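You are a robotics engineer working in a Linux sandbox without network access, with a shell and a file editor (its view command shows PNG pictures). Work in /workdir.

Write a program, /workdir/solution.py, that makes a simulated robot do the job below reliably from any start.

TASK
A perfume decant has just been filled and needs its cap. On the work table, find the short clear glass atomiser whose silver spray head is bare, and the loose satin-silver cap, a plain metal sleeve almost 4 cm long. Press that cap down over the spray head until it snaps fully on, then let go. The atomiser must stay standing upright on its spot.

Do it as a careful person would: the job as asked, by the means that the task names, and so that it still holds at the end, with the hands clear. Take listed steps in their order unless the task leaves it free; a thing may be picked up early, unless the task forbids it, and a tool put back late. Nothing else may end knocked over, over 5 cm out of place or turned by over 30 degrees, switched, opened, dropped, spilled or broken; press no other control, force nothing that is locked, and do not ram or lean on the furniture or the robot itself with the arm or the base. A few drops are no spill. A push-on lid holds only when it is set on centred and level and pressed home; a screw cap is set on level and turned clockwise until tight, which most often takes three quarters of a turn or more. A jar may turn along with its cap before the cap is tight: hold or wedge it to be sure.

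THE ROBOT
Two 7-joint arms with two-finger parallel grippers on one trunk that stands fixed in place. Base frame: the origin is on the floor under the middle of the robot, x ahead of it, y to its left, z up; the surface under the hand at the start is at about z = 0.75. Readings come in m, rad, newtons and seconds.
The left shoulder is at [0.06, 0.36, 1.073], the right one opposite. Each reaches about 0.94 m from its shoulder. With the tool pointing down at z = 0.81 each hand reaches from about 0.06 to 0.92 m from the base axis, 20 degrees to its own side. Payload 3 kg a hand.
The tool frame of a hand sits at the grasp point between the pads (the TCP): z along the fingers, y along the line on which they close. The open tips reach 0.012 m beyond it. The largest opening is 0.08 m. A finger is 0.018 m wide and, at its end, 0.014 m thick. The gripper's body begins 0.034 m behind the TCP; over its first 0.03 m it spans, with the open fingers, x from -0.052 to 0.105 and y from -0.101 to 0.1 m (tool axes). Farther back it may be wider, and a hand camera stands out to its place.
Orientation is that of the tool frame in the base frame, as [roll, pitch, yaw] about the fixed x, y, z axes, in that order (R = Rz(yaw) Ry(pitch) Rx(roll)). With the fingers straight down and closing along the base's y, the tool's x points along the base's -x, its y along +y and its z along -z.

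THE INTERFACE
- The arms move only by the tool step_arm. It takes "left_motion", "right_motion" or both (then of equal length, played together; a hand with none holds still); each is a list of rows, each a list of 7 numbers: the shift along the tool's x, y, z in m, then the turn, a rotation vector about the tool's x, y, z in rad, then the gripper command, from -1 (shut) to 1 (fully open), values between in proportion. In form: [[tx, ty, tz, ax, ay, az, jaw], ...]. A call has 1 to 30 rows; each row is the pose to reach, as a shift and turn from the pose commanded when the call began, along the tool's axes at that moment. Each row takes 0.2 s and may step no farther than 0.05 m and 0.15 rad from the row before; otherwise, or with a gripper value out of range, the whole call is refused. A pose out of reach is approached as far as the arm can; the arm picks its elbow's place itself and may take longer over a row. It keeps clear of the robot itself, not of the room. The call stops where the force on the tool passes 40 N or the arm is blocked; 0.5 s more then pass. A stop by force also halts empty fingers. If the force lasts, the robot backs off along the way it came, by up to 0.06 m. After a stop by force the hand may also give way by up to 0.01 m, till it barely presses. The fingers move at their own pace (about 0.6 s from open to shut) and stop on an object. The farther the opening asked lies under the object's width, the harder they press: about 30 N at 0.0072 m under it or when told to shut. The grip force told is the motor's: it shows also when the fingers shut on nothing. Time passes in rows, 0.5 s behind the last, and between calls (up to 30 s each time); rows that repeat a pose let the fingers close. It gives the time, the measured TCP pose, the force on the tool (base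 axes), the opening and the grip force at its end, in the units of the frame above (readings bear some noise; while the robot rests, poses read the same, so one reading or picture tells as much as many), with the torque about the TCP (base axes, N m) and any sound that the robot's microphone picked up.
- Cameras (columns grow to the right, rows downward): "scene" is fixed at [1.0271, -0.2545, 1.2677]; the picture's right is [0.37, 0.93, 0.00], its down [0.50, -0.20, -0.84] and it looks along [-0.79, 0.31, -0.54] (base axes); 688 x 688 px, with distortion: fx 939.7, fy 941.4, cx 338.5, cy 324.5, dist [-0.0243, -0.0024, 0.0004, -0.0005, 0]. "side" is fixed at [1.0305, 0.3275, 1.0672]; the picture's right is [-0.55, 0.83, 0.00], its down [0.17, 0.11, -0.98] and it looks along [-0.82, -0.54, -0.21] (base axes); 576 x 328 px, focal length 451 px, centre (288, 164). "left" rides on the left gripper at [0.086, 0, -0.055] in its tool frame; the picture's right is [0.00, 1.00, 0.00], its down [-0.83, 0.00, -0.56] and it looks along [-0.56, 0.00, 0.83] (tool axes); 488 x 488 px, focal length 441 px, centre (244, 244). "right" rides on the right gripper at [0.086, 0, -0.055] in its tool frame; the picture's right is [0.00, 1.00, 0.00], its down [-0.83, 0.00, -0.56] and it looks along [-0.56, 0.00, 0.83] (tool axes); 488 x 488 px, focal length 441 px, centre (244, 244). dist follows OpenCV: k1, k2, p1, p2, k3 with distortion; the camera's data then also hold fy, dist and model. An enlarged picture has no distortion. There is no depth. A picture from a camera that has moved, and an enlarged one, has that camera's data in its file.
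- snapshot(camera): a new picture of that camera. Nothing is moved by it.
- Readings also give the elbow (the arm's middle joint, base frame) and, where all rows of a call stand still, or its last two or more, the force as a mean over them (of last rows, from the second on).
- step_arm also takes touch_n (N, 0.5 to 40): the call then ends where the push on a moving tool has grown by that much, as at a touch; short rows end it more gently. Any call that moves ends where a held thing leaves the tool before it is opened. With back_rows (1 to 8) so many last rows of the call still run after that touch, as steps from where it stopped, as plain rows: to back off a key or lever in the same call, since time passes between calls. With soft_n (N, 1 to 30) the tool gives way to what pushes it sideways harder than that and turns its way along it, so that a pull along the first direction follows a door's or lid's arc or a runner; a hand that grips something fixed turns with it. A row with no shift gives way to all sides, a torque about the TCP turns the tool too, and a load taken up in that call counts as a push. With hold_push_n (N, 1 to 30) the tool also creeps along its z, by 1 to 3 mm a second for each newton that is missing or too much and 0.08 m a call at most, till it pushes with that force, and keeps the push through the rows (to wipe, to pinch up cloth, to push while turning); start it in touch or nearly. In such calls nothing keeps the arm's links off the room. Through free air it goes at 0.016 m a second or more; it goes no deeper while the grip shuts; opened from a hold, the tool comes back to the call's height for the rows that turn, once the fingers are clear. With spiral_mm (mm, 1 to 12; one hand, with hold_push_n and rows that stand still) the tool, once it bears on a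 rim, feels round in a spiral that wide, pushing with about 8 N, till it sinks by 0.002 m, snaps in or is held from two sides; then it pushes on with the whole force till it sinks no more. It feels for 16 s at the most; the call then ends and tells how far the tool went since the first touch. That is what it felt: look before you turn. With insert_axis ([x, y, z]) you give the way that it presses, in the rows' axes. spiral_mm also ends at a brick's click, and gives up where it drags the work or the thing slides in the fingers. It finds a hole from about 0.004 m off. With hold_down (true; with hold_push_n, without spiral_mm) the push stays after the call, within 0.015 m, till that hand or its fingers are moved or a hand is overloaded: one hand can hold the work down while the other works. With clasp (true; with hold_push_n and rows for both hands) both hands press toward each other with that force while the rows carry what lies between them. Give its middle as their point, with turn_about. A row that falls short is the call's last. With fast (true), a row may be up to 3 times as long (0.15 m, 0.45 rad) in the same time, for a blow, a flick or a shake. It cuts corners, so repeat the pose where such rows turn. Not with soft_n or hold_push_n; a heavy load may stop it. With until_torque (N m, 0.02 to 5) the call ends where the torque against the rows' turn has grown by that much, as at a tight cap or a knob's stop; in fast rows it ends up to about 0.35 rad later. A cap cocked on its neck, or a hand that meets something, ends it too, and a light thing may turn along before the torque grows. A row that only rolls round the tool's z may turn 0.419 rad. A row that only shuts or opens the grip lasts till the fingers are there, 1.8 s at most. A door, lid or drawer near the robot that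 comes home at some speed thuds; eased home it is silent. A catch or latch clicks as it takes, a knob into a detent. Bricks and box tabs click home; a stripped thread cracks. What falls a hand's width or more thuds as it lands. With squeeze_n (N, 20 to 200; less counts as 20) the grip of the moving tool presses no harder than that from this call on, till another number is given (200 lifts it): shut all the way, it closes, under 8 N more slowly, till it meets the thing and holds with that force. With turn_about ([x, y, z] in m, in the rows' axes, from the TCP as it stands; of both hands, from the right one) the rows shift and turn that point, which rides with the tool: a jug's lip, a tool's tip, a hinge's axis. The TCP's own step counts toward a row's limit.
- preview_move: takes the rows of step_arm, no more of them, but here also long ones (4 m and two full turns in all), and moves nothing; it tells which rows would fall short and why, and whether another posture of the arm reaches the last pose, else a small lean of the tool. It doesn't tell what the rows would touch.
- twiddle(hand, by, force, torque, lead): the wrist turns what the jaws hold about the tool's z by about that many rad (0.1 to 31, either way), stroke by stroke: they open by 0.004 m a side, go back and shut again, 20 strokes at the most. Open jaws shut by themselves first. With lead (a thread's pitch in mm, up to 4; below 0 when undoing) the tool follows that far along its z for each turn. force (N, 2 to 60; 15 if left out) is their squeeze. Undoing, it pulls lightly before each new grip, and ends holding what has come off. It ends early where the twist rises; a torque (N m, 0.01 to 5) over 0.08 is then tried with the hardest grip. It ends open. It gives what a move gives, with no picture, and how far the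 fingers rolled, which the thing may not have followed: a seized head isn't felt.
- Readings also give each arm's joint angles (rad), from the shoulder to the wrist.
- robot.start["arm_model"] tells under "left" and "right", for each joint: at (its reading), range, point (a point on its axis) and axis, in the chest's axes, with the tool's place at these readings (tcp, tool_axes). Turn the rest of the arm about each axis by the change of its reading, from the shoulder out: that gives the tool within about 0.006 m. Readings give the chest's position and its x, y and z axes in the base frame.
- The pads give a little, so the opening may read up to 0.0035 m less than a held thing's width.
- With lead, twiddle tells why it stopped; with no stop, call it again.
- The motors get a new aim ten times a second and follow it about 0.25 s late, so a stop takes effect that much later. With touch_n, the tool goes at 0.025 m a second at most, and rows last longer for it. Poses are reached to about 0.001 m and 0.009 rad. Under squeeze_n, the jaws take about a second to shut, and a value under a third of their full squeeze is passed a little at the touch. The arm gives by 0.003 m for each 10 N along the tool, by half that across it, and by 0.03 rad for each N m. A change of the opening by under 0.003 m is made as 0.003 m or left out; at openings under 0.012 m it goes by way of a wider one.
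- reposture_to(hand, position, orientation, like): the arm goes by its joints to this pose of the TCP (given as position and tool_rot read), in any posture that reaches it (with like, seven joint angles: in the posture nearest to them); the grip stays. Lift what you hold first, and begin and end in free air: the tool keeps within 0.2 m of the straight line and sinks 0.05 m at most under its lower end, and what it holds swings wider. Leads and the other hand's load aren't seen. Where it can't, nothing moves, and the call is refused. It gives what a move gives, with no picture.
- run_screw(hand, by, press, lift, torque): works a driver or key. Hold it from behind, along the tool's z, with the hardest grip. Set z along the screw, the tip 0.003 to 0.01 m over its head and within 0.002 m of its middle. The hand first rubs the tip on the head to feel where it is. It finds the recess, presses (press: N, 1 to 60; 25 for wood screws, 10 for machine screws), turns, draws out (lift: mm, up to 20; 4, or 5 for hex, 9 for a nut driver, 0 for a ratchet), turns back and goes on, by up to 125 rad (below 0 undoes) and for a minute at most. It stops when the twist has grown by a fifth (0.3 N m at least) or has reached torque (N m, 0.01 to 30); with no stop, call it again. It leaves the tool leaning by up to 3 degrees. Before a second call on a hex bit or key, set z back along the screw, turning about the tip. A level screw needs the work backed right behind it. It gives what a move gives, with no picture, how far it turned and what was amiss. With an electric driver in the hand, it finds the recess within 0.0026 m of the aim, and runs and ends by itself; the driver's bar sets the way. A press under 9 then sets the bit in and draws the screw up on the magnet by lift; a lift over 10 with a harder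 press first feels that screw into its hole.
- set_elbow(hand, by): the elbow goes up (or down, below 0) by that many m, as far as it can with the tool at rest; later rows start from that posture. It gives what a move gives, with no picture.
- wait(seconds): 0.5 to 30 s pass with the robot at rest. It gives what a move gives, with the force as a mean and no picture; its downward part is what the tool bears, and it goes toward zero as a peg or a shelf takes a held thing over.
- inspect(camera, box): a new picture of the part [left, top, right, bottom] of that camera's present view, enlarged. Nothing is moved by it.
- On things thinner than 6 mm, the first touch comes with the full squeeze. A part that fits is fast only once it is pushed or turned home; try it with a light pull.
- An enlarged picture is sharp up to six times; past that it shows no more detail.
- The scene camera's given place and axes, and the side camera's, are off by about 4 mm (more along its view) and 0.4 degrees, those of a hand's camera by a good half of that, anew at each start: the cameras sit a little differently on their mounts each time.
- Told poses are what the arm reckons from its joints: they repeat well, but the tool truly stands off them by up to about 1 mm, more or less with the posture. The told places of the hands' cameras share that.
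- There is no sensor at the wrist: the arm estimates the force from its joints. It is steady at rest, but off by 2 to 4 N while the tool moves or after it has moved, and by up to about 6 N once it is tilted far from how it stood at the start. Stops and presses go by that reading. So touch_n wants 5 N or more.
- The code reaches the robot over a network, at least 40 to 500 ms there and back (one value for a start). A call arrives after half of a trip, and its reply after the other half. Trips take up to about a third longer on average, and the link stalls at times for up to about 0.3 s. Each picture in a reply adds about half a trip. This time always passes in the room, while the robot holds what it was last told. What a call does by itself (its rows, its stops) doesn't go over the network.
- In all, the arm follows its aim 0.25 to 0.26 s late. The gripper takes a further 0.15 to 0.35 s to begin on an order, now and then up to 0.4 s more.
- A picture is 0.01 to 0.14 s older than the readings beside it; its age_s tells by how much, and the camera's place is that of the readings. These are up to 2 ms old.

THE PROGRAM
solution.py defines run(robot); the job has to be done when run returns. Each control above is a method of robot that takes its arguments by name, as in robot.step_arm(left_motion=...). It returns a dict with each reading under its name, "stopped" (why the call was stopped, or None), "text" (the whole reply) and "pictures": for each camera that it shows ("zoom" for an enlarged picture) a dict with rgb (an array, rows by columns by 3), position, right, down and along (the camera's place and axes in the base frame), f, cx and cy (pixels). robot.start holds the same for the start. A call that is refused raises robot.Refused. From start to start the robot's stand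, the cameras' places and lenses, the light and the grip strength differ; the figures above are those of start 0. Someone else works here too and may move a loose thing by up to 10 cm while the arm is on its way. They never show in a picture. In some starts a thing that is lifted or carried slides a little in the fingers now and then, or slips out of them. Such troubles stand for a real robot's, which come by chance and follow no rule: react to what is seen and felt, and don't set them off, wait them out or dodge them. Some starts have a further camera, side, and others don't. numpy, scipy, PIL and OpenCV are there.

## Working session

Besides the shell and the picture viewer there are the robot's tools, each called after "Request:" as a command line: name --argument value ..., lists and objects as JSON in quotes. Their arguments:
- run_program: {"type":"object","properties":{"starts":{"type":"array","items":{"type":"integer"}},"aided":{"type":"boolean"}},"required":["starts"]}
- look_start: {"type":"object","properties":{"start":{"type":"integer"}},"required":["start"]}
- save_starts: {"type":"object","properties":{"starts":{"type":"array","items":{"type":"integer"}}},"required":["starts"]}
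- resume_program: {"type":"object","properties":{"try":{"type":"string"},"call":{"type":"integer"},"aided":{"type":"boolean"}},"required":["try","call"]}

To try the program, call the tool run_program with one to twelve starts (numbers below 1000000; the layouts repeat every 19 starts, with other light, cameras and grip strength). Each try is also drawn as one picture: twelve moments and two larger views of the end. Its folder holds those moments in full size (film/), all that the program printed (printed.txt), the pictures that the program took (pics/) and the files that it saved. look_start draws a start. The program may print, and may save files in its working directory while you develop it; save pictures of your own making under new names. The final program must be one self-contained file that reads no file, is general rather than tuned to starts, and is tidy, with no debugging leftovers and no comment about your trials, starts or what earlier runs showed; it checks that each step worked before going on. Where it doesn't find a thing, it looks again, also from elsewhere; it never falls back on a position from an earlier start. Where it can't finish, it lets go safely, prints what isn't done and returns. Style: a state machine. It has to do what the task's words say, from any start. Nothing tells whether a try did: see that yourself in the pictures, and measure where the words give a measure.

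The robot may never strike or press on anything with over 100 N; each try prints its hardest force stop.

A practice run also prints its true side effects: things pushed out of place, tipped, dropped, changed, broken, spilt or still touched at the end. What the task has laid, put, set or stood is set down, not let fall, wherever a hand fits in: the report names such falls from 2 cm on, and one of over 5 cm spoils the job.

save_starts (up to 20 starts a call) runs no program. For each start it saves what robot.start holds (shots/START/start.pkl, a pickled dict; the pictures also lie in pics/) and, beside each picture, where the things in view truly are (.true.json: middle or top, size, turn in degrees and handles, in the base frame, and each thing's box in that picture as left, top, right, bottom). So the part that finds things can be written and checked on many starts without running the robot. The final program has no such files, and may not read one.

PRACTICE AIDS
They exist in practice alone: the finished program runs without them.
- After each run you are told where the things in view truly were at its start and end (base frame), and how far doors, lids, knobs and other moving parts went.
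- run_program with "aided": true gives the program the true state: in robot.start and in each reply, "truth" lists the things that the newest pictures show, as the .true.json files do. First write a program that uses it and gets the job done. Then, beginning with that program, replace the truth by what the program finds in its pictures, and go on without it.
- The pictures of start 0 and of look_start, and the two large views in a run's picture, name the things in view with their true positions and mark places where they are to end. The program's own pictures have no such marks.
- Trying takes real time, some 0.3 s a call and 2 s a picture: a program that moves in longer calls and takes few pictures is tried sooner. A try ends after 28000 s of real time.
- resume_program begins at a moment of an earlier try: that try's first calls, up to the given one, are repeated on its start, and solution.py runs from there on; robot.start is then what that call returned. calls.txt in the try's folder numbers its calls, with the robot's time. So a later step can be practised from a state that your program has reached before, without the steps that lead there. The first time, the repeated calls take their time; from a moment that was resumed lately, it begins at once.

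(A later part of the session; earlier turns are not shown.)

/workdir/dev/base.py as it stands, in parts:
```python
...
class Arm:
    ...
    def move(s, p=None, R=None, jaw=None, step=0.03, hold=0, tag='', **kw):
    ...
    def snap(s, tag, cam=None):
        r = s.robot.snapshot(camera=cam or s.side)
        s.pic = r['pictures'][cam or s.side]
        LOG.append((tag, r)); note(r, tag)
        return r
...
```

```bash
cd /workdir; cat dev/wrap.py; ls runs runs/006_start9 runs/006_start9/*/ | head -100; cat runs/006_start9/log.txt
```

```text
# ======== development wrapper
import pickle as _pk, sys as _sys
np.set_printoptions(precision=2, suppress=True, linewidth=200)
_log = open('log.txt', 'w'); _pics = []
def _p(*a): print(*a, file=_log); _log.flush()
def _mm(v): return np.asarray(v) * 1e3
_short = []
def _wrap_state(name):
    f = getattr(Capping, name)
    def g(self):
        _p('==', name, self.hand.side); _short.append(name)
        return f(self)
    g.__name__ = name
    setattr(Capping, name, g)
import inspect as _insp
_src = open('solution.py').read().split('# ======== development')[0]
import re as _re
for _n in _re.findall(r'    def (\w+)\(self\)', _src.split('-- states')[1]): _wrap_state(_n)
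_move = Hand.move
def move(self, *a, **k):
    r = _move(self, *a, **k)
    extra = [l[:110] for l in self.reading['text'].split('\n') if not l.startswith(('right_', 'chest', 'left_', 'left joints', 'right joints', 'time'))]
    _p(f"  {self.reading['time']:.1f} {self.side[0]} p{_mm(self.position)} e{_mm(self.position - self.aim)} F{self.reading[self.side + '_ft_force']} w{self.width} g{self.reading[self.side + '_gripper_force']}", extra or '')
    if any('heard' in l for l in extra): _short.append([l for l in extra if 'heard' in l][0])
    if not r: _short.append('|')
    return r
Hand.move = move
_fd = find_disc
def find_disc(view, guess, radius, slack, **k):
    d = _fd(view, guess, radius, slack, **k)
    _p('    disc', len(_pics) - 1, radius, *(('c', _mm(d.centre), 'n', np.degrees(d.normal[:2]), 'share %.2f' % d.share) if d else ('NONE', _mm(guess))))
    if not d: _short.append('none')
    return d
_fm = fit_mount
def fit_mount(discs):
    r = _fm(discs); _p('    mount', _mm(r[0]), _mm(r[1]), _mm(r[2])); return r
_hc = Capping.held_cap
def held_cap(self):
    r = _hc(self)
    if r: _p('    held', _mm(self.grasp[0]), 'rim-button', _mm(r[0] - self.button))
    return r
Capping.held_cap = held_cap
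class _Spy:
    def __init__(s, robot): s._r = robot
    def __getattr__(s, n):
        f = getattr(s._r, n)
        if n not in ('snapshot', 'inspect'): return f
        def g(**k):
            r = f(**k); pic = list(r['pictures'].values())[0]
            _pics.append({a: b for a, b in pic.items()})
            t = [(t['name'][-8:], t['centre'], t['tilt'], t['yaw']) for t in r.get('truth', []) if 'overcap' in t['name'] or 'perfume atomiser' in t['name']]
            if t: _p('    truth', t)
            return r
        return g
_run = run
def run(robot):
    try:
        _run(_Spy(robot))
    finally:
        _pk.dump(_pics, open('pics.pkl', 'wb')); print(' '.join(_short))
runs:
002_start0
003_start0
004_start0
005_start1
005_start10
005_start11
005_start12
005_start2
005_start3
005_start4
005_start5
005_start6
005_start7
005_start8
005_start9
006_start2
006_start9

runs/006_start9:
calls.txt
film
film.png
log.txt
pics
pics.pkl
printed.txt
solution.py

runs/006_start9/film/:
00_0s.png
01_13s.png
02_25s.png
03_37s.png
04_48s.png
05_60s.png
06_65s.png
07_78s.png
08_89s.png
09_99s.png
10_114s.png
11_120s.png

runs/006_start9/pics/:
000_left.json
000_left.png
000_right.json
000_right.png
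000_scene.json
000_scene.png
000_side.json
000_side.png
006_right.json
006_right.png
007_zoom.json
007_zoom.png
008_right.json
008_right.png
009_zoom.json
009_zoom.png
016_zoom.json
016_zoom.png
018_zoom.json
018_zoom.png
021_zoom.json
021_zoom.png
024_zoom.json
024_zoom.png
026_zoom.json
026_zoom.png
032_zoom.json
032_zoom.png
034_zoom.json
034_zoom.png
038_zoom.json
038_zoom.png
040_zoom.json
040_zoom.png
042_zoom.json
042_zoom.png
047_zoom.json
047_zoom.png
050_zoom.json
050_zoom.png
052_zoom.json
052_zoom.png
055_zoom.json
055_zoom.png
058_zoom.json
058_zoom.png
060_zoom.json
060_zoom.png
061_zoom.json
061_zoom.png
063_zoom.json
063_zoom.png
064_zoom.json
064_zoom.png
068_zoom.json
068_zoom.png
== survey right
  1.3 l p[ 641.5  227.3 1050. ] e[0.1 0.  0. ] F[-0.7, -0.3, 0.0] w0.0799 g0.0 
  4.1 l p[ 399.8  360.3 1049.6] e[-0.3  0.2 -0.4] F[-0.2, -1.8, 1.1] w0.0799 g0.0 
  4.8 r p[ 574.9 -184.1 1019.9] e[ 0.1 -0.1 -0.1] F[-1.1, 1.3, 0.8] w0.0799 g0.0 
  7.4 r p[ 420.     0.5 1020.5] e[-0.   0.5  0.5] F[0.7, -0.3, 1.2] w0.0799 g0.0 
    truth [('atomiser', [0.62, -0.04, 0.777], 0, 90.0), (' overcap', [0.62, 0.1, 0.768], 0, 90.0)]
    truth [('atomiser', [0.62, -0.04, 0.777], 0, 90.0), (' overcap', [0.62, 0.1, 0.768], 0, 90.0)]
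    disc 1 0.0042 c [620.42 -39.56 824.87] n [0. 0.] share 1.00
    truth [('atomiser', [0.62, -0.04, 0.777], 0, 90.0), (' overcap', [0.62, 0.1, 0.768], 0, 90.0)]
    truth [('atomiser', [0.62, -0.04, 0.777], 0, 90.0), (' overcap', [0.62, 0.1, 0.768], 0, 90.0)]
    disc 3 0.00769 c [621.46  99.81 789.42] n [0. 0.] share 1.00
  9.4 r p[ 420.3    0.3 1050.1] e[0.3 0.3 0.1] F[1.2, 0.8, 1.3] w0.0799 g0.0 
  12.8 r p[ 400.  -360.1 1049.9] e[-0.1 -0.2 -0.1] F[-0.1, 2.0, 1.6] w0.0799 g0.0 
== calibrate left
  14.2 l p[ 400.2  360.  1049.6] e[ 0.1 -0.1 -0.4] F[-0.4, -0.7, 1.2] w0.0481 g0.1 
  18.0 l p[550.2 -39.8 974.5] e[-0.22 -0.24 -0.37] F[0.0, 0.7, 0.6] w0.0481 g0.1 
    truth [('atomiser', [0.62, -0.04, 0.777], 0, 90.0), (' overcap', [0.62, 0.1, 0.768], 0, 90.0)]
    disc 4 0.0042 c [623.56 -42.27 821.33] n [0. 0.] share 0.82
  20.0 l p[616.5 -76.7 870.8] e[-0.55  0.32 -0.53] F[0.4, 0.3, 0.6] w0.0481 g0.0 
    truth [('atomiser', [0.62, -0.04, 0.777], 0, 90.0), (' overcap', [0.62, 0.1, 0.768], 0, 90.0)]
    disc 5 0.0042 c [625.06 -39.39 819.64] n [0. 0.] share 0.95
  20.9 l p[617.  -77.4 888.8] e[-0.05 -0.38 -0.67] F[1.4, -0.2, 0.8] w0.0481 g0.1 
  22.9 l p[613.4 -39.5 889.6] e[-0.53 -0.11  0.13] F[1.1, -1.4, 0.0] w0.0481 g0.1 
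    truth [('atomiser', [0.62, -0.04, 0.777], 0, 90.0), (' overcap', [0.62, 0.1, 0.768], 0, 90.0)]
    disc 6 0.0042 c [625.1  -42.58 821.03] n [0. 0.] share 0.94
  25.1 l p[618.8  -7.7 871.1] e[0.21 0.13 0.07] F[1.0, -0.5, 1.5] w0.0481 g0.0 
    truth [('atomiser', [0.62, -0.04, 0.777], 0, 90.0), (' overcap', [0.62, 0.1, 0.768], 0, 90.0)]
    disc 7 0.0042 c [622.33 -44.59 819.68] n [0. 0.] share 0.97
  27.2 l p[622.1 -44.3 870. ] e[-0.23  0.29  0.32] F[0.2, 0.0, 0.7] w0.0481 g0.0 
    truth [('atomiser', [0.62, -0.04, 0.777], 0, 90.0), (' overcap', [0.62, 0.1, 0.768], 0, 90.0)]
    disc 8 0.0042 c [624.77 -42.75 819.59] n [0. 0.] share 0.97
    mount [ 2.75 -2.41 -4.39  1.06 -1.03  1.23] [620.21 -40.15 821.77] 1.6147706131934427
== calibrate left
  28.1 l p[622.3 -44.5 869.6] e[-0.03  0.09 -0.08] F[-0.1, 0.3, 0.7] w0.0481 g0.0 
  29.5 l p[622.5 -44.3 970. ] e[0.17 0.29 0.  ] F[-0.5, -0.8, -0.3] w0.0481 g0.1 
  30.9 l p[554.6 -42.2 970. ] e[-0.17  0.55  0.  ] F[0.8, 0.5, -0.6] w0.0481 g0.1 
  31.9 l p[554.7 -42.2 969.7] e[-0.07  0.55  0.11] F[0.7, 0.4, -0.5] w0.0481 g0.1 
    truth [('atomiser', [0.62, -0.04, 0.777], 0, 90.0), (' overcap', [0.62, 0.1, 0.768], 0, 90.0)]
    disc 9 0.0042 c [623.8  -42.42 820.41] n [0. 0.] share 0.84
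  33.8 l p[616.4 -77.  869.9] e[-0.89  0.16 -0.51] F[0.3, -0.6, 0.2] w0.0481 g0.1 
    truth [('atomiser', [0.62, -0.04, 0.777], 0, 90.0), (' overcap', [0.62, 0.1, 0.768], 0, 90.0)]
    disc 10 0.0042 c [625.16 -39.16 819.42] n [0. 0.] share 1.00
  34.8 l p[616.7 -76.6 888.8] e[-0.59  0.56 -0.45] F[0.6, -1.5, -0.5] w0.0481 g0.0 
  36.8 l p[613.9 -39.1 889.4] e[-0.13  0.06  0.15] F[0.4, -1.1, 0.8] w0.0481 g0.1 
    truth [('atomiser', [0.62, -0.04, 0.777], 0, 90.0), (' overcap', [0.62, 0.1, 0.768], 0, 90.0)]
    disc 11 0.0042 c [624.78 -42.44 820.89] n [0. 0.] share 0.93
  38.9 l p[618.2  -7.6 871.1] e[-0.07  0.09  0.21] F[0.6, -1.2, 0.4] w0.0481 g0.1 
    truth [('atomiser', [0.62, -0.04, 0.777], 0, 90.0), (' overcap', [0.62, 0.1, 0.768], 0, 90.0)]
    disc 12 0.0042 c [622.49 -44.75 819.57] n [0. 0.] share 0.96
  41.0 l p[622.4 -44.9 869.5] e[-0.09 -0.15 -0.07] F[0.8, 0.0, 0.8] w0.0481 g0.0 
    truth [('atomiser', [0.62, -0.04, 0.777], 0, 90.0), (' overcap', [0.62, 0.1, 0.768], 0, 90.0)]
    disc 13 0.0042 c [624.57 -42.28 819.86] n [0. 0.] share 0.96
    mount [ 2.21 -3.35 -3.71 -1.03  0.97  0.65] [619.82 -39.94 821.12] 0.9304619217861773
== grip left
  42.0 l p[622.5 -44.7 869.2] e[ 0.01  0.05 -0.37] F[0.5, -0.1, 0.5] w0.0481 g0.0 
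  43.8 l p[622.2 100.1 861.3] e[-0.26  0.29  0.18] F[0.3, -0.5, 1.3] w0.0481 g0.1 
  44.7 l p[622.1 100.  857.9] e[-0.36  0.19 -0.02] F[-0.2, -0.9, 2.0] w0.0481 g0.1 
    truth [(' overcap', [0.62, 0.1, 0.768], 0, 90.0), ('atomiser', [0.62, -0.04, 0.777], 0, 90.0)]
    disc 14 0.00769 c [619.37  99.77 785.25] n [0. 0.] share 0.96
  47.6 l p[620.2 100.1 808.6] e[-0.17  0.33 -0.15] F[1.0, 0.2, 2.2] w0.0481 g0.0 
    truth [(' overcap', [0.62, 0.1, 0.768], 0, 90.0), ('atomiser', [0.62, -0.04, 0.777], 0, 90.0)]
    disc 15 0.00769 c [619.41 100.01 785.23] n [0. 0.] share 0.99
  50.0 l p[620.7 100.3 778.9] e[0.29 0.29 0.17] F[0.6, 0.3, 1.8] w0.0481 g0.0 
    truth [(' overcap', [0.62, 0.1, 0.768], 0, 90.0), ('atomiser', [0.62, -0.04, 0.777], 0, 90.0)]
    disc 16 0.00769 c [619.21  99.73 785.18] n [0. 0.] share 0.90
  51.1 l p[619.5 100.  778.9] e[-0.45  0.58  0.39] F[1.0, 0.0, 1.4] w0.0481 g0.0 
  52.5 l p[619.5 100.  778.8] e[-0.45  0.58  0.29] F[1.1, 0.0, 1.4] w0.0163 g23.9 
    truth [(' overcap', [0.62, 0.1, 0.768], 0, 90.0), ('atomiser', [0.62, -0.04, 0.777], 0, 90.0)]
    disc 17 0.00769 c [619.48  99.81 785.01] n [-0.22 -0.13] share 0.93
    held [-0.   -0.21 -6.21] rim-button [ -0.2  139.84 -72.11]
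== carry left
  54.7 l p[619.2  99.5 879.1] e[-0.75  0.08  0.19] F[-0.1, -1.1, -1.3] w0.0163 g24.1 
    truth [(' overcap', [0.62, 0.1, 0.868], 0, 90.0), ('atomiser', [0.62, -0.04, 0.777], 0, 90.0)]
    disc 18 0.00769 c [618.95  99.12 884.99] n [-0.2   0.02] share 0.93
    held [ 0.22 -0.4  -5.89] rim-button [ -0.73 139.05  27.87]
  57.0 l p[619.2 -39.5 879.3] e[-0.84  0.04  0.07] F[0.1, -0.1, 1.0] w0.0163 g23.7 
== align left
    truth [(' overcap', [0.62, -0.039, 0.868], 0, 90.0), ('atomiser', [0.62, -0.04, 0.777], 0, 90.0)]
    disc 19 0.00769 c [619.02 -39.34 885.11] n [-0.41 -0.14] share 0.94
    held [ 0.16  0.13 -5.81] rim-button [-0.54  0.69 27.99]
    truth [(' overcap', [0.62, -0.039, 0.868], 0, 90.0), ('atomiser', [0.62, -0.04, 0.777], 0, 90.0)]
    disc 20 0.0042 c [619.31 -39.89 820.9 ] n [0. 0.] share 0.98
  58.7 l p[619.3 -40.7 870.8] e[-0.77 -0.53 -0.21] F[-0.2, -0.8, 1.5] w0.0163 g24.3 
    truth [(' overcap', [0.62, -0.04, 0.86], 0, 90.0), ('atomiser', [0.62, -0.04, 0.777], 0, 90.0)]
    disc 21 0.00769 c [619.17 -40.75 876.75] n [-0.4  -0.18] share 0.93
    held [ 0.11 -0.07 -5.95] rim-button [ 0.12 -0.74 19.86]
    truth [(' overcap', [0.62, -0.04, 0.86], 0, 90.0), ('atomiser', [0.62, -0.04, 0.777], 0, 90.0)]
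    disc 22 0.0042 c [619.39 -40.25 821.02] n [0. 0.] share 0.97
  60.0 l p[619.4 -39.4 870.8] e[-0.63  0.39 -0.21] F[0.2, -1.2, 1.2] w0.0163 g23.6 
== lower left
  64.0 l p[619.7 -39.6 839.2] e[-0.33  0.19 -0.01] F[0.3, -0.1, 1.5] w0.0163 g23.5 
    truth [(' overcap', [0.62, -0.039, 0.828], 0, 90.0), ('atomiser', [0.62, -0.04, 0.777], 0, 90.0)]
    disc 23 0.00769 c [619.41 -39.51 845.34] n [-0.34 -0.17] share 0.93
    held [ 0.26  0.08 -6.14] rim-button [  0.24   0.85 -11.68]
  65.2 l p[619.7 -40.4 839.4] e[-0.09  0.24  0.19] F[0.3, 0.0, 1.2] w0.0163 g24.0 
    truth [(' overcap', [0.62, -0.04, 0.828], 0, 90.0), ('atomiser', [0.62, -0.04, 0.777], 0, 90.0)]
    disc 24 0.00769 c [619.74 -40.39 845.13] n [-0.36 -0.16] share 0.93
    held [-0.07  0.   -5.73] rim-button [  0.58  -0.04 -11.89]
  66.3 l p[619.  -40.4 839.1] e[-0.38  0.21 -0.11] F[0.4, -0.3, 1.1] w0.0163 g24.5 
    truth [(' overcap', [0.619, -0.04, 0.828], 0, 90.0), ('atomiser', [0.62, -0.04, 0.777], 0, 90.0)]
    disc 25 0.00769 c [618.83 -40.72 845.3 ] n [-0.37 -0.15] share 0.95
    held [ 0.14 -0.35 -6.2 ] rim-button [ -0.32  -0.38 -11.72]
  67.5 l p[619.  -40.3 839. ] e[-0.6   0.05 -0.21] F[0.5, -0.3, 1.1] w0.0163 g23.8 
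    truth [(' overcap', [0.619, -0.04, 0.828], 0, 90.0), ('atomiser', [0.62, -0.04, 0.777], 0, 90.0)]
    disc 26 0.00769 c [618.9  -40.72 845.15] n [-0.4  -0.15] share 0.95
    held [ 0.07 -0.44 -6.15] rim-button [ -0.23  -0.38 -11.86]
  68.6 l p[619.7 -40.3 839.1] e[-0.06 -0.22 -0.11] F[-0.1, -0.4, 0.6] w0.0163 g24.3 
    truth [(' overcap', [0.62, -0.04, 0.828], 0, 90.0), ('atomiser', [0.62, -0.04, 0.777], 0, 90.0)]
    disc 27 0.00769 c [619.66 -40.39 845.13] n [-0.37 -0.16] share 0.94
    held [ 0.01 -0.1  -6.03] rim-button [  0.51  -0.04 -11.89]
  72.5 l p[619.9 -40.4 827.6] e[ 0.14 -0.32  0.  ] F[0.6, 0.1, 2.1] w0.0163 g23.9 ['stopped in row 16 (left hand): the force on the tool changed by as much as was asked; the commanded pose now l']
    truth [(' overcap', [0.62, -0.04, 0.817], 0, 90.0), ('atomiser', [0.62, -0.04, 0.777], 0, 90.0)]
    disc 28 0.00769 c [619.85 -40.58 833.71] n [-0.33 -0.14] share 0.93
    held [ 0.03 -0.19 -6.11] rim-button [  0.67  -0.25 -23.31]
== press left
  74.2 l p[620.1 -39.9 827.5] e[0.34 0.18 1.4 ] F[0.2, 0.1, 5.4] w0.0163 g23.8 
  76.0 l p[620.  -40.2 827.4] e[0.34 0.13 2.8 ] F[1.2, 0.9, 6.9] w0.0163 g24.0 
  77.8 l p[619.9 -40.6 827.3] e[ 0.29 -0.17  4.2 ] F[1.1, 1.0, 8.3] w0.0163 g24.7 
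  79.6 l p[620.2 -40.7 827.2] e[ 0.59 -0.37  5.6 ] F[-0.4, 0.6, 11.5] w0.0163 g23.6 
  81.4 l p[620.3 -40.8 827.1] e[ 0.84 -0.62  7.  ] F[-0.4, 0.7, 13.0] w0.0163 g24.2 
  83.1 l p[620.5 -41.  827.2] e[ 1.24 -1.02  8.6 ] F[-0.5, 0.8, 14.7] w0.0163 g23.9 
  84.9 l p[619.9 -41.  825.9] e[ 0.94 -1.32  8.8 ] F[0.1, 0.2, 18.1] w0.0163 g24.1 ['heard: snap']
  86.7 l p[620.1 -41.1 826.1] e[ 1.14 -1.72 10.5 ] F[-0.9, 0.0, 19.1] w0.0163 g23.9 
  88.7 l p[619.1 -39.7 826.4] e[-0.66  0.38  0.3 ] F[0.1, -0.6, 1.4] w0.0163 g24.4 
  90.1 l p[619.  -39.8 826.4] e[-0.76  0.28  0.3 ] F[-0.1, -0.6, 0.9] w0.0215 g0.0 
  91.4 l p[619.  -39.8 826.4] e[-0.76  0.28  0.3 ] F[-0.1, -0.7, 0.6] w0.0292 g0.1 
  93.0 l p[619.7 -39.4 860.8] e[-0.06  0.68 -0.3 ] F[0.1, -0.4, 0.1] w0.0292 g0.0 
== check left
  93.8 l p[619.3 -40.2 881.1] e[-0.46 -0.12 -1.72] F[0.9, 0.2, 0.4] w0.0292 g0.0 
  94.8 l p[619.2 -39.9 882.1] e[-0.19  0.35 -0.72] F[0.7, -0.1, 0.8] w0.0292 g0.1 
    truth [(' overcap', [0.62, -0.034, 0.872], 1, 90.0), ('atomiser', [0.62, -0.034, 0.833], 1, 90.0)]
    disc 29 0.00769 NONE [619.39 -40.25 832.82]
== survey left
  96.6 l p[ 619.6  -40.3 1019.5] e[ 0.21 -0.05 -0.5 ] F[-0.5, -0.4, 0.8] w0.0292 g0.1 
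  98.8 l p[ 420.3   -0.1 1020.6] e[ 0.3 -0.1  0.6] F[0.5, -0.3, 0.8] w0.0292 g0.0 ['heard: thud']
    truth [('atomiser', [0.595, 0.025, 0.761], 90, -7.0), (' overcap', [0.599, 0.062, 0.76], 90, -7.0)]
    truth [('atomiser', [0.595, 0.025, 0.761], 90, -7.0), (' overcap', [0.599, 0.062, 0.76], 90, -7.0)]
    disc 31 0.0042 NONE [788.19 191.6  822.  ]
    truth [('atomiser', [0.595, 0.025, 0.761], 90, -7.0), (' overcap', [0.599, 0.062, 0.76], 90, -7.0)]
    truth [('atomiser', [0.595, 0.025, 0.761], 90, -7.0), (' overcap', [0.599, 0.062, 0.76], 90, -7.0)]
    disc 33 0.00769 NONE [ 771.73 -173.    786.  ]
    truth [('atomiser', [0.595, 0.025, 0.761], 90, -7.0), (' overcap', [0.599, 0.062, 0.76], 90, -7.0)]
    disc 34 0.00769 NONE [833.17  45.06 786.  ]
    truth [('atomiser', [0.595, 0.025, 0.761], 90, -7.0), (' overcap', [0.599, 0.062, 0.76], 90, -7.0)]
    disc 35 0.00769 NONE [817.51 -42.88 786.  ]
  101.9 l p[ 460.1 -120.6 1000.6] e[ 0.1 -0.6  0.6] F[0.4, 1.6, -0.1] w0.0292 g0.2 
    truth [('atomiser', [0.595, 0.025, 0.761], 90, -7.0), (' overcap', [0.599, 0.062, 0.76], 90, -7.0)]
    truth [('atomiser', [0.595, 0.025, 0.761], 90, -7.0), (' overcap', [0.599, 0.062, 0.76], 90, -7.0)]
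    disc 37 0.0042 NONE [787.   107.52 822.  ]
    truth [('atomiser', [0.595, 0.025, 0.761], 90, -7.0), (' overcap', [0.599, 0.062, 0.76], 90, -7.0)]
    disc 38 0.0042 NONE [667.24  66.72 822.  ]
    truth [('atomiser', [0.595, 0.025, 0.761], 90, -7.0), (' overcap', [0.599, 0.062, 0.76], 90, -7.0)]
    disc 39 0.0042 NONE [771.86 -60.27 822.  ]
    truth [('atomiser', [0.595, 0.025, 0.761], 90, -7.0), (' overcap', [0.599, 0.062, 0.76], 90, -7.0)]
    truth [('atomiser', [0.595, 0.025, 0.761], 90, -7.0), (' overcap', [0.599, 0.062, 0.76], 90, -7.0)]
    disc 41 0.00769 NONE [712.34  94.6  786.  ]
  105.7 l p[ 460.4  120.1 1000.8] e[0.4 0.1 0.8] F[0.3, -0.9, 1.6] w0.0292 g0.0 
    truth [(' overcap', [0.599, 0.062, 0.76], 90, -7.0), ('atomiser', [0.595, 0.025, 0.761], 90, -7.0)]
    truth [(' overcap', [0.599, 0.062, 0.76], 90, -7.0), ('atomiser', [0.595, 0.025, 0.761], 90, -7.0)]
    disc 43 0.0042 NONE [785.88 161.01 822.  ]
    truth [(' overcap', [0.599, 0.062, 0.76], 90, -7.0), ('atomiser', [0.595, 0.025, 0.761], 90, -7.0)]
    disc 44 0.0042 NONE [745.08 -58.1  822.  ]
    truth [(' overcap', [0.599, 0.062, 0.76], 90, -7.0), ('atomiser', [0.595, 0.025, 0.761], 90, -7.0)]
    disc 45 0.0042 NONE [664.81 302.48 822.  ]
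    truth [(' overcap', [0.599, 0.062, 0.76], 90, -7.0), ('atomiser', [0.595, 0.025, 0.761], 90, -7.0)]
    disc 46 0.0042 NONE [826.68 105.08 822.  ]
    truth [(' overcap', [0.599, 0.062, 0.76], 90, -7.0), ('atomiser', [0.595, 0.025, 0.761], 90, -7.0)]
    truth [(' overcap', [0.599, 0.062, 0.76], 90, -7.0), ('atomiser', [0.595, 0.025, 0.761], 90, -7.0)]
    disc 48 0.00769 NONE [833.11  59.23 786.  ]
  108.3 l p[ 460.6  120.2 1051.2] e[0.6 0.2 1.2] F[-0.2, -0.6, 0.0] w0.0292 g0.0 
  110.4 l p[ 300.2   -0.3 1051.4] e[ 0.2 -0.3  1.4] F[0.8, 0.6, 0.2] w0.0292 g0.0 
    truth [('atomiser', [0.595, 0.025, 0.761], 90, -7.0), (' overcap', [0.599, 0.062, 0.76], 90, -7.0)]
    truth [('atomiser', [0.595, 0.025, 0.761], 90, -7.0), (' overcap', [0.599, 0.062, 0.76], 90, -7.0)]
    disc 50 0.0042 NONE [627.95 220.64 822.  ]
    truth [('atomiser', [0.595, 0.025, 0.761], 90, -7.0), (' overcap', [0.599, 0.062, 0.76], 90, -7.0)]
    disc 51 0.0042 NONE [600.32 225.91 822.  ]
    truth [('atomiser', [0.595, 0.025, 0.761], 90, -7.0), (' overcap', [0.599, 0.062, 0.76], 90, -7.0)]
  113.5 l p[ 355.1 -201.1 1050.1] e[-4.9 18.9  0.1] F[0.0, 0.5, -0.7] w0.0292 g0.0 ['left hand out of reach, approached as far as the arm can: row 8 (row 8: the arm would meet the other arm; shor']
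    truth [('atomiser', [0.595, 0.025, 0.761], 90, -7.0)]
    truth [('atomiser', [0.595, 0.025, 0.761], 90, -7.0)]
    truth [('atomiser', [0.595, 0.025, 0.761], 90, -7.0)]
    disc 55 0.00769 NONE [ 773.49 -141.33  786.  ]
    truth [('atomiser', [0.595, 0.025, 0.761], 90, -7.0)]
    disc 56 0.00769 NONE [ 789.16 -140.13  786.  ]
  118.4 l p[ 355.   239.6 1051.5] e[-5.  19.6  1.5] F[-0.5, -0.4, 0.2] w0.0292 g0.1 
    truth [(' overcap', [0.599, 0.062, 0.76], 90, -7.0), ('atomiser', [0.595, 0.025, 0.761], 90, -7.0)]
    truth [(' overcap', [0.599, 0.062, 0.76], 90, -7.0), ('atomiser', [0.595, 0.025, 0.761], 90, -7.0)]
    disc 58 0.0042 NONE [735.39 443.56 822.  ]
    truth [(' overcap', [0.599, 0.062, 0.76], 90, -7.0), ('atomiser', [0.595, 0.025, 0.761], 90, -7.0)]
    disc 59 0.0042 NONE [787.38 230.36 822.  ]
    truth [(' overcap', [0.599, 0.062, 0.76], 90, -7.0), ('atomiser', [0.595, 0.025, 0.761], 90, -7.0)]
    disc 60 0.0042 NONE [754.48 451.45 822.  ]
    truth [(' overcap', [0.599, 0.062, 0.76], 90, -7.0), ('atomiser', [0.595, 0.025, 0.761], 90, -7.0)]
    disc 61 0.0042 NONE [784.74 208.65 822.  ]
    truth [(' overcap', [0.599, 0.062, 0.76], 90, -7.0), ('atomiser', [0.595, 0.025, 0.761], 90, -7.0)]
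    truth [(' overcap', [0.599, 0.062, 0.76], 90, -7.0), ('atomiser', [0.595, 0.025, 0.761], 90, -7.0)]
    disc 63 0.00769 NONE [775.   159.15 786.  ]
```

```bash
cd /workdir; cat runs/006_start9/calls.txt | sed -n 60,90p | cut -c1-220; python3 - <<'E'
import pickle, numpy as np
from PIL import Image
P=pickle.load(open('runs/006_start9/pics.pkl','rb'))
ims=[Image.fromarray(np.asarray(P[i]['rgb'],np.uint8)).resize((600,600)) for i in (17,28,29)]
W=Image.new('RGB',(1800,600))
for i,m in enumerate(ims): W.paste(m,(600*i,0))
W.save('/tmp/a.png')
E
```

```text
60 65.2 s inspect
61 66.3 s step_arm
62 66.4 s inspect
63 67.5 s step_arm
64 67.5 s inspect
65 68.6 s step_arm
66 68.7 s inspect
67 72.5 s step_arm
68 72.6 s inspect
69 74.2 s step_arm
70 76.0 s step_arm
71 77.8 s step_arm
72 79.6 s step_arm
73 81.4 s step_arm
74 83.1 s step_arm
75 84.9 s step_arm
76 86.7 s step_arm
77 88.7 s step_arm
78 90.1 s step_arm
79 91.4 s step_arm
80 93.0 s step_arm
81 93.8 s step_arm
82 94.8 s step_arm
83 94.9 s inspect
84 96.6 s step_arm
85 98.8 s step_arm
86 98.8 s snapshot
87 99.2 s inspect
88 99.4 s snapshot
89 99.6 s inspect
90 99.8 s inspect
```

View /tmp/a.png

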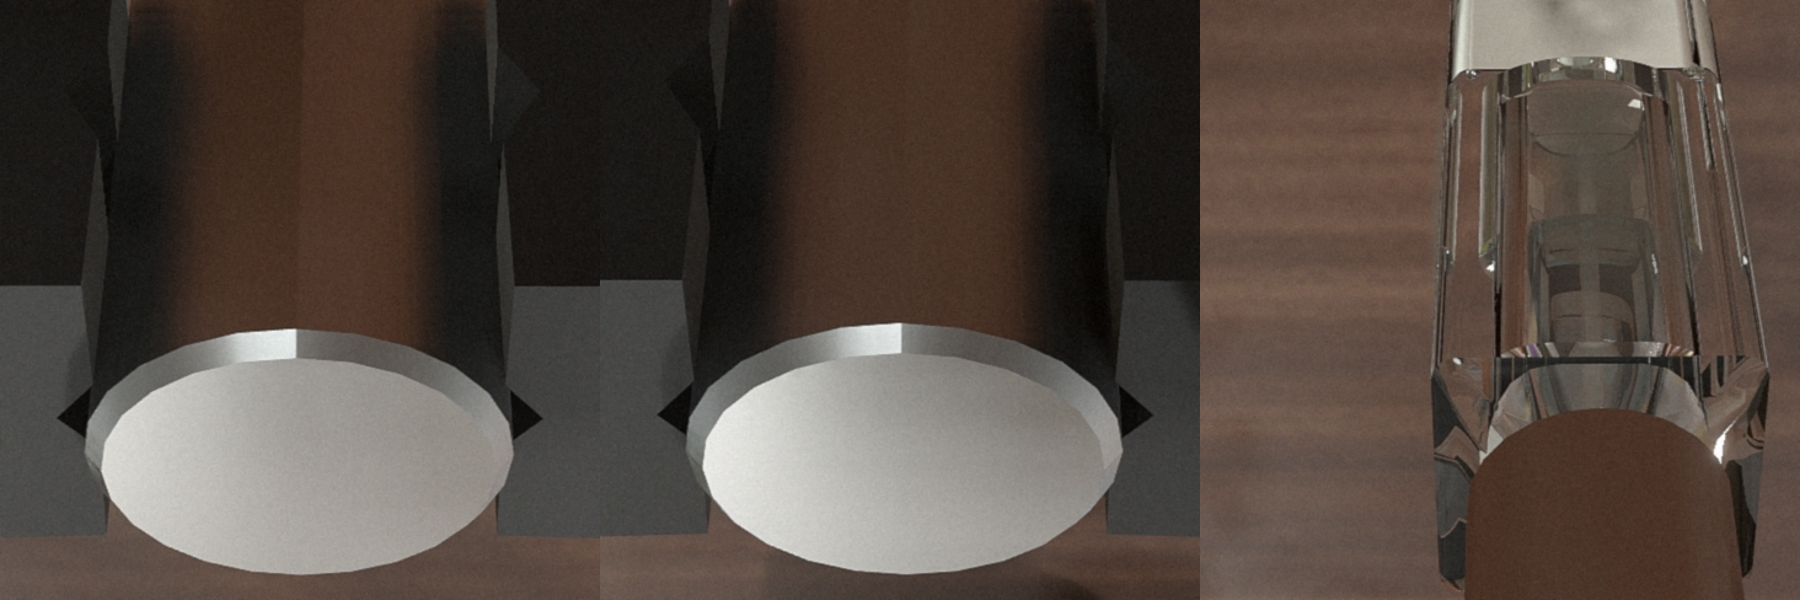

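View /workdir/runs/006_start9/film.png

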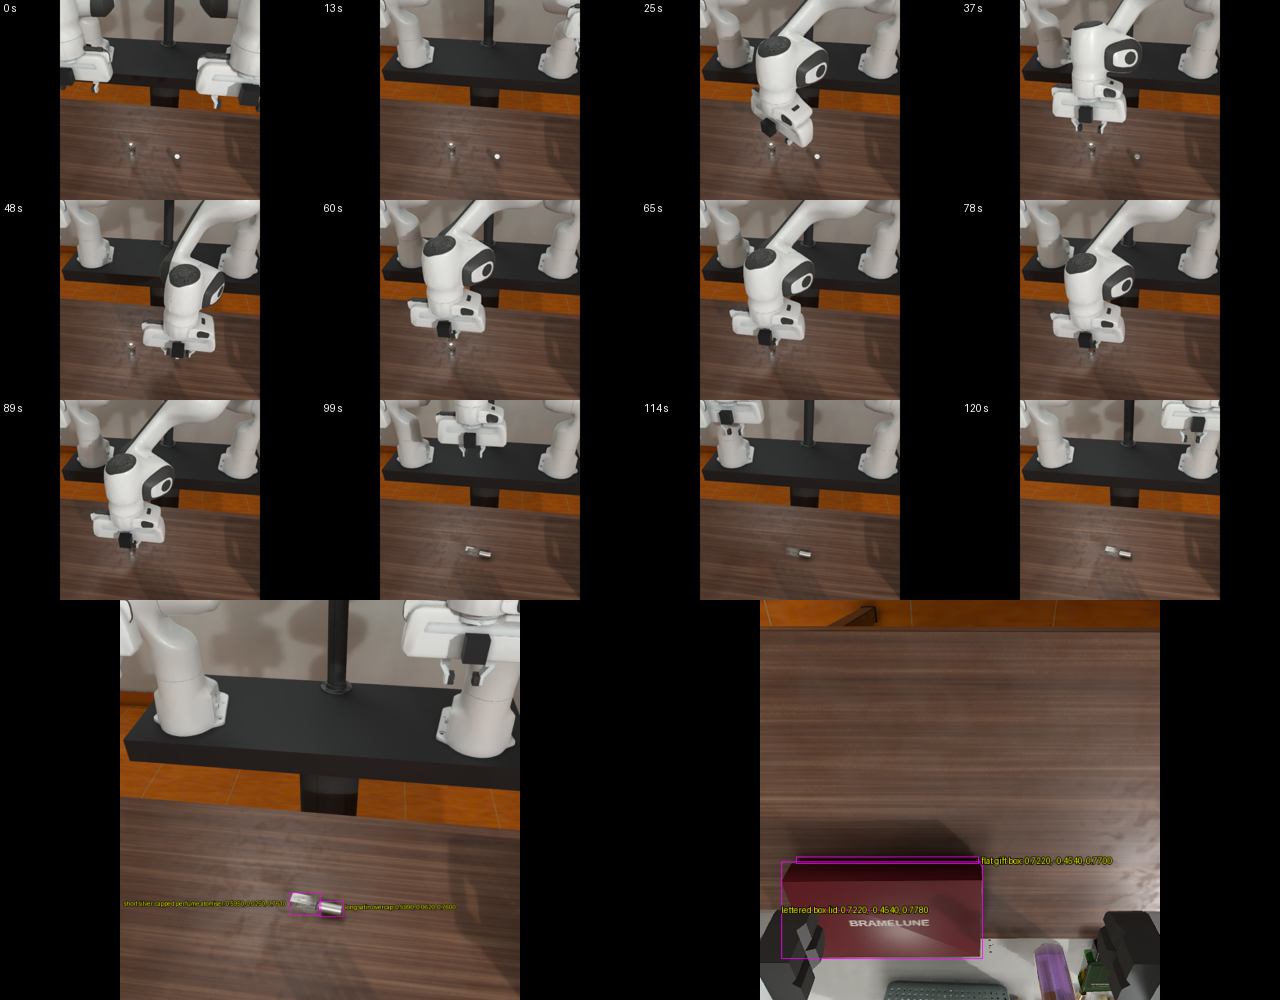

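```bash
cd /workdir; cat dev/base.py; sed -n 1,40p runs/005_start8/printed.txt | cut -c1-200 | tail -25
```

```text
import numpy as np, cv2, pickle
from scipy.spatial.transform import Rotation as Rot
np.set_printoptions(precision=4, suppress=True, linewidth=200)

def down(yaw=0.0, pitch=0.0):
    return Rot.from_euler('z', yaw).as_matrix() @ Rot.from_euler('y', pitch).as_matrix() @ np.diag([-1., 1., -1.])

LOG = []
class Arm:
    def __init__(s, robot, side):
        s.robot, s.side, s.last, s.jaw = robot, side, robot.start, 1.0
        s.cp, s.cR = s.p, s.R
    @property
    def p(s): return np.array(s.last[s.side + '_position'])
    @property
    def R(s): return Rot.from_euler('xyz', s.last[s.side + '_tool_rot']).as_matrix()
    @property
    def F(s): return np.array(s.last[s.side + '_ft_force'])
    @property
    def w(s): return s.last[s.side + '_gripper_width']
    def move(s, p=None, R=None, jaw=None, step=0.03, hold=0, tag='', **kw):
        p0, R0 = s.cp, s.cR
        p = p0 if p is None else np.array(p, float)
        R = R0 if R is None else R
        if jaw is not None: s.jaw = jaw
        d = R0.T @ (p - p0); rv = Rot.from_matrix(R0.T @ R).as_rotvec()
        n = int(max(1, np.ceil(np.linalg.norm(d) / step), np.ceil(np.linalg.norm(rv) / 0.13)))
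        rows = [[*(d * k / n), *(rv * k / n), s.jaw] for k in range(1, n + 1)]
        rows += [rows[-1]] * hold
        rows = [[float(v) for v in r] for r in rows]
        s.last = s.robot.step_arm(**{s.side + '_motion': rows}, **kw)
        extra = [l for l in s.last['text'].split('\n') if not l.startswith(('right_', 'chest', 'left_', 'left joints', 'right joints', 'time'))]
        print(f"{s.last['time']:.1f} {tag} {s.side} p {s.p} err_mm {(s.p - p) * 1e3} rot_mrad {Rot.from_matrix(s.R @ R.T).as_rotvec() * 1e3} F {s.F} w {s.w} {s.last[s.side + '_gripper_force']}", extra or '')
        s.cp, s.cR = (s.p, s.R) if s.last['stopped'] else (p, R)
        return s.last
    def snap(s, tag, cam=None):
        r = s.robot.snapshot(camera=cam or s.side)
        s.pic = r['pictures'][cam or s.side]
        LOG.append((tag, r)); note(r, tag)
        return r
    def zoom(s, tag, P, half):
        u, v = np.clip(proj(s.pic, P), half, 488 - half)
        r = s.robot.inspect(camera=s.side, box=[int(u - half), int(v - half), int(u + half), int(v + half)])
        LOG.append((tag, r))
        return r

TRUE = {}
def note(r, tag=''):
    for t in r.get('truth', []):
        for k, n in (('cap', 'overcap'), ('bot', 'perfume atomiser')):
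            if n in t['name']:
                TRUE[k] = np.array(t['centre']); print('    truth', tag, k, t['centre'], 'tilt', t['tilt'], 'yaw', t['yaw'], t['foot_top_z'])

def proj(pic, P):
    d = np.asarray(P, float) - pic['position']
    z = d @ pic['along']
    return np.stack([pic['cx'] + pic['f'] * (d @ pic['right']) / z, pic['cy'] + pic.get('fy', pic['f']) * (d @ pic['down']) / z], -1)
11.1 cap0 left p [0.6366 0.0385 0.8861] err_mm [ 0.0933 -0.2072  0.1   ] rot_mrad [ 0.187  -2.5498  1.4089] F [ 0.2  0.2 -1.5] w 0.08 0.0 
    truth cap0 cap [0.62, 0.05, 0.768] tilt 0 yaw 90.0 [0.75, 0.786]
    truth cap0 bot [0.62, -0.09, 0.777] tilt 0 yaw 90.0 [0.75, 0.805]
13.0 cap1 left p [0.6199 0.0499 0.8462] err_mm [-0.1 -0.1  0.2] rot_mrad [1.5927 0.0005 0.5927] F [-0.2 -0.6 -0.7] w 0.08 0.1 
    truth cap1 cap [0.62, 0.05, 0.768] tilt 0 yaw 90.0 [0.75, 0.786]
    truth cap1 bot [0.62, -0.09, 0.777] tilt 0 yaw 90.0 [0.75, 0.805]
14.3 cap2 left p [0.6199 0.0495 0.8112] err_mm [-0.1 -0.5  0.2] rot_mrad [ 1.5927 -0.0013 -1.5927] F [0.4 0.  0. ] w 0.08 0.0 
    truth cap2 cap [0.62, 0.05, 0.768] tilt 0 yaw 90.0 [0.75, 0.786]
    truth cap2 bot [0.62, -0.09, 0.777] tilt 0 yaw 90.0 [0.75, 0.805]
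15.8 pre left p [0.6195 0.0492 0.7842] err_mm [-0.5 -0.8  0.2] rot_mrad [ 1.5927 -0.0013 -1.5927] F [0.7 0.5 0. ] w 0.08 0.0 
    truth pre cap [0.62, 0.05, 0.768] tilt 0 yaw 90.0 [0.75, 0.786]
    truth pre bot [0.62, -0.09, 0.777] tilt 0 yaw 90.0 [0.75, 0.805]
17.6 grip left p [0.6195 0.0493 0.7842] err_mm [-0.5 -0.7  0.2] rot_mrad [ 1.5927 -0.0013 -1.5927] F [ 0.8  0.6 -0.1] w 0.0159 37.4 
    truth grip cap [0.62, 0.05, 0.768] tilt 0 yaw 90.0 [0.75, 0.786]
    truth grip bot [0.62, -0.09, 0.777] tilt 0 yaw 90.0 [0.75, 0.805]
19.3 lift left p [0.6192 0.0496 0.8739] err_mm [-0.8 -0.4 -0.1] rot_mrad [ 1.5942  1.9987 -1.5942] F [ 1.6  0.1 -0.4] w 0.0159 38.0 
    truth lift cap [0.62, 0.05, 0.858] tilt 0 yaw 90.0 [0.84, 0.876]
    truth lift bot [0.62, -0.09, 0.777] tilt 0 yaw 90.0 [0.75, 0.805]
21.7 carry left p [ 0.6194 -0.0902  0.8749] err_mm [-0.6 -0.2 -0.1] rot_mrad [ 1.5942  1.9987 -1.5942] F [0.4 0.3 0. ] w 0.0159 38.3 
    truth carry cap [0.62, -0.09, 0.859] tilt 0 yaw 90.0 [0.841, 0.877]
    truth carry bot [0.62, -0.09, 0.777] tilt 0 yaw 90.0 [0.75, 0.805]
23.3 hover left p [ 0.6197 -0.0906  0.8608] err_mm [-0.3 -0.6 -0.2] rot_mrad [ 1.5927 -0.0013 -1.5927] F [ 0.8  0.1 -1. ] w 0.0159 38.5 
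    truth hover cap [0.62, -0.09, 0.845] tilt 0 yaw 90.0 [0.827, 0.863]
    truth hover bot [0.62, -0.09, 0.777] tilt 0 yaw 90.0 [0.75, 0.805]
27.6 slide left p [ 0.6195 -0.0908  0.8326] err_mm [-0.5 -0.8  3.6] rot_mrad [ 1.5927 -0.0013 -1.5927] F [0.2 0.9 0.6] w 0.0159 37.3 ["stopped in row 17 (left hand): the force on the tool changed by a
```

```bash
cd /workdir; cat > dev/t5.py <<'E'
def run(robot):
    a = Arm(robot, 'left'); a.jaw = -1
    for o in (0.019, 0.022, 0.026, 0.030, 0.04, 0.05, 0.06, 0.08):
        a.move(jaw=o / 0.04 - 1, hold=1, tag=f'open{o}')
        a.snap(f'o{o}')
    a.move(a.cp + [0, 0, 0.006], step=0.002, hold=1, tag='up')
    a.snap('up')
E
cat dev/base.py dev/t5.py > solution.py
```

```text
(no output)
```

Request:
resume_program --try "006_start9" --call 77 --aided true

```text
start 9: the program ran to its end; ended at 102 s after 18 calls; force stops 0; side effects: none; picture: runs/007_start9/film.png
truly, at the start (base frame, m): spray pump middle [0.62, -0.04, 0.787], turned 90.0 degrees; short silver-capped atomiser button middle [0.62, -0.04, 0.817], slid to -0.0 (shut 0.0, open 0.003); short silver-capped perfume atomiser middle [0.62, -0.04, 0.777], turned 90.0 degrees; toner cap middle [0.851, -0.214, 0.918], turned 178.0 degrees; long satin overcap middle [0.62, 0.1, 0.768], turned 90.0 degrees; test tube middle [0.853, 0.217, 0.832], turned 90.0 degrees; test tube middle [0.852, 0.192, 0.832], turned 90.0 degrees; test tube middle [0.85, 0.167, 0.832], turned 90.0 degrees; test tube middle [0.848, 0.142, 0.832], turned 90.0 degrees; square sample cap middle [0.881, 0.19, 0.842], turned 86.0 degrees; test tube middle [0.846, 0.117, 0.832], turned 90.0 degrees; toner bottle middle [0.851, -0.214, 0.835], turned 178.0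 degrees; wide sample cap middle [0.877, 0.14, 0.82], turned 90.0 degrees; test tube rack middle [0.863, 0.154, 0.786], turned 86.0 degrees; flacon cap middle [0.829, -0.129, 0.764], turned 93.0 degrees; gold-capped sample vial middle [0.877, 0.14, 0.787], turned 90.0 degrees
truly, at the end (base frame, m): spray pump middle [0.62, -0.033, 0.787], turned 90.0 degrees; long satin overcap middle [0.62, -0.033, 0.816], turned 90.0 degrees; short silver-capped atomiser button middle [0.62, -0.033, 0.817], slid to -0.0 (shut 0.0, open 0.003); short silver-capped perfume atomiser middle [0.62, -0.033, 0.777], turned 90.0 degrees; flacon cap middle [0.829, -0.129, 0.764], turned 93.0 degrees; test tube middle [0.846, 0.117, 0.832], turned 90.0 degrees; black perfume flacon middle [0.886, -0.027, 0.764], turned 84.0 degrees; toner bottle middle [0.851, -0.214, 0.835], turned 178.0 degrees; green perfume flacon middle [0.881, -0.126, 0.764], turned 93.0 degrees; dropper cap middle [0.896, 0.049, 0.806], turned 125.0 degrees; test tube middle [0.848, 0.142, 0.832], turned 90.0 degrees; dropper bottle middle [0.896, 0.049, 0.785], turned 125.0 degrees; toner cap middle [0.851, -0.214, 0.918], turned 178.0 degrees; test tube middle [0.85, 0.167, 0.832], turned 90.0 degrees; wide sample cap middle [0.877, 0.14, 0.82], turned 90.0 degrees; test tube rack middle [0.863, 0.154, 0.786], turned 86.0 degrees
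truly, parts that move: short silver-capped atomiser button slides from 0 (shut) to 3 (open) mm: -0 at the start, -0 to -0 on the way, -0 at the end
63] err_mm [-0.1 -0.1  0. ] rot_mrad [0. 0. 0.] F [-0.1 -0.6  0.9] w 0.0192 0.1 
    truth o0.019 cap [0.62, -0.039, 0.816] tilt 1 yaw 90.0 [0.798, 0.834]
    truth o0.019 bot [0.619, -0.039, 0.778] tilt 1 yaw 90.0 [0.75, 0.805]
91.8 open0.022 left p [ 0.6193 -0.04    0.8263] err_mm [ 0.  -0.1  0. ] rot_mrad [-0.      0.     -2.1853] F [-0.1 -0.7  0.8] w 0.0222 0.1 
    truth o0.022 cap [0.62, -0.037, 0.816] tilt 2 yaw 90.0 [0.798, 0.834]
    truth o0.022 bot [0.619, -0.039, 0.778] tilt 2 yaw 90.0 [0.75, 0.806]
93.4 open0.026 left p [ 0.6192 -0.04    0.8263] err_mm [-0.1 -0.1  0. ] rot_mrad [-0.      0.     -2.1853] F [-0.2 -0.7  0.6] w 0.0263 0.0 
    truth o0.026 cap [0.62, -0.036, 0.816] tilt 3 yaw 90.0 [0.798, 0.835]
    truth o0.026 bot [0.619, -0.038, 0.778] tilt 3 yaw 90.0 [0.75, 0.806]
95.0 open0.03 left p [ 0.6192 -0.04    0.8262] err_mm [-0.1 -0.1 -0.1] rot_mrad [-0.      0.     -2.1853] F [-0.1 -0.6  0.6] w 0.0303 0.2 
    truth o0.03 cap [0.62, -0.034, 0.816] tilt 4 yaw 90.0 [0.798, 0.835]
    truth o0.03 bot [0.619, -0.037, 0.778] tilt 4 yaw 90.0 [0.75, 0.806]
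96.3 open0.04 left p [ 0.6192 -0.04    0.8262] err_mm [-0.1 -0.1 -0.1] rot_mrad [-0.      0.     -2.1853] F [-0.1 -0.6  0.8] w 0.0403 0.1 
    truth o0.04 cap [0.62, -0.029, 0.816] tilt 3 yaw 90.0 [0.798, 0.835]
    truth o0.04 bot [0.62, -0.031, 0.778] tilt 3 yaw 90.0 [0.75, 0.806]
97.8 open0.05 left p [ 0.6192 -0.04    0.8262] err_mm [-0.1 -0.1 -0.1] rot_mrad [-0.      0.     -2.1853] F [-0.1 -0.6  0.7] w 0.0503 0.1 
    truth o0.05 cap [0.62, -0.033, 0.816] tilt 0 yaw 90.0 [0.798, 0.834]
    truth o0.05 bot [0.62, -0.033, 0.777] tilt 0 yaw 90.0 [0.75, 0.805]
99.3 open0.06 left p [ 0.6192 -0.04    0.8262] err_mm [-0.1 -0.1 -0.1] rot_mrad [-0.      0.     -2.1853] F [-0.2 -0.6  0.7] w 0.0603 0.0 
    truth o0.06 cap [0.62, -0.033, 0.816] tilt 0 yaw 90.0 [0.798, 0.834]
    truth o0.06 bot [0.62, -0.033, 0.777] tilt 0 yaw 90.0 [0.75, 0.805]
100.6 open0.08 left p [ 0.6192 -0.04    0.8262] err_mm [-0.1 -0.1 -0.1] rot_mrad [-0.      0.     -2.1853] F [-0.1 -0.6  0.7] w 0.0799 0.0 
    truth o0.08 cap [0.62, -0.033, 0.816] tilt 0 yaw 90.0 [0.798, 0.834]
    truth o0.08 bot [0.62, -0.033, 0.777] tilt 0 yaw 90.0 [0.75, 0.805]
102.3 up left p [ 0.6194 -0.0394  0.8316] err_mm [ 0.1  0.5 -0.7] rot_mrad [-0.      0.     -2.1853] F [-0.1  0.3  0. ] w 0.0799 0.2 
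    truth up cap [0.62, -0.033, 0.816] tilt 0 yaw 90.0 [0.798, 0.834]
    truth up bot [0.62, -0.033, 0.777] tilt 0 yaw 90.0 [0.75, 0.805]
```

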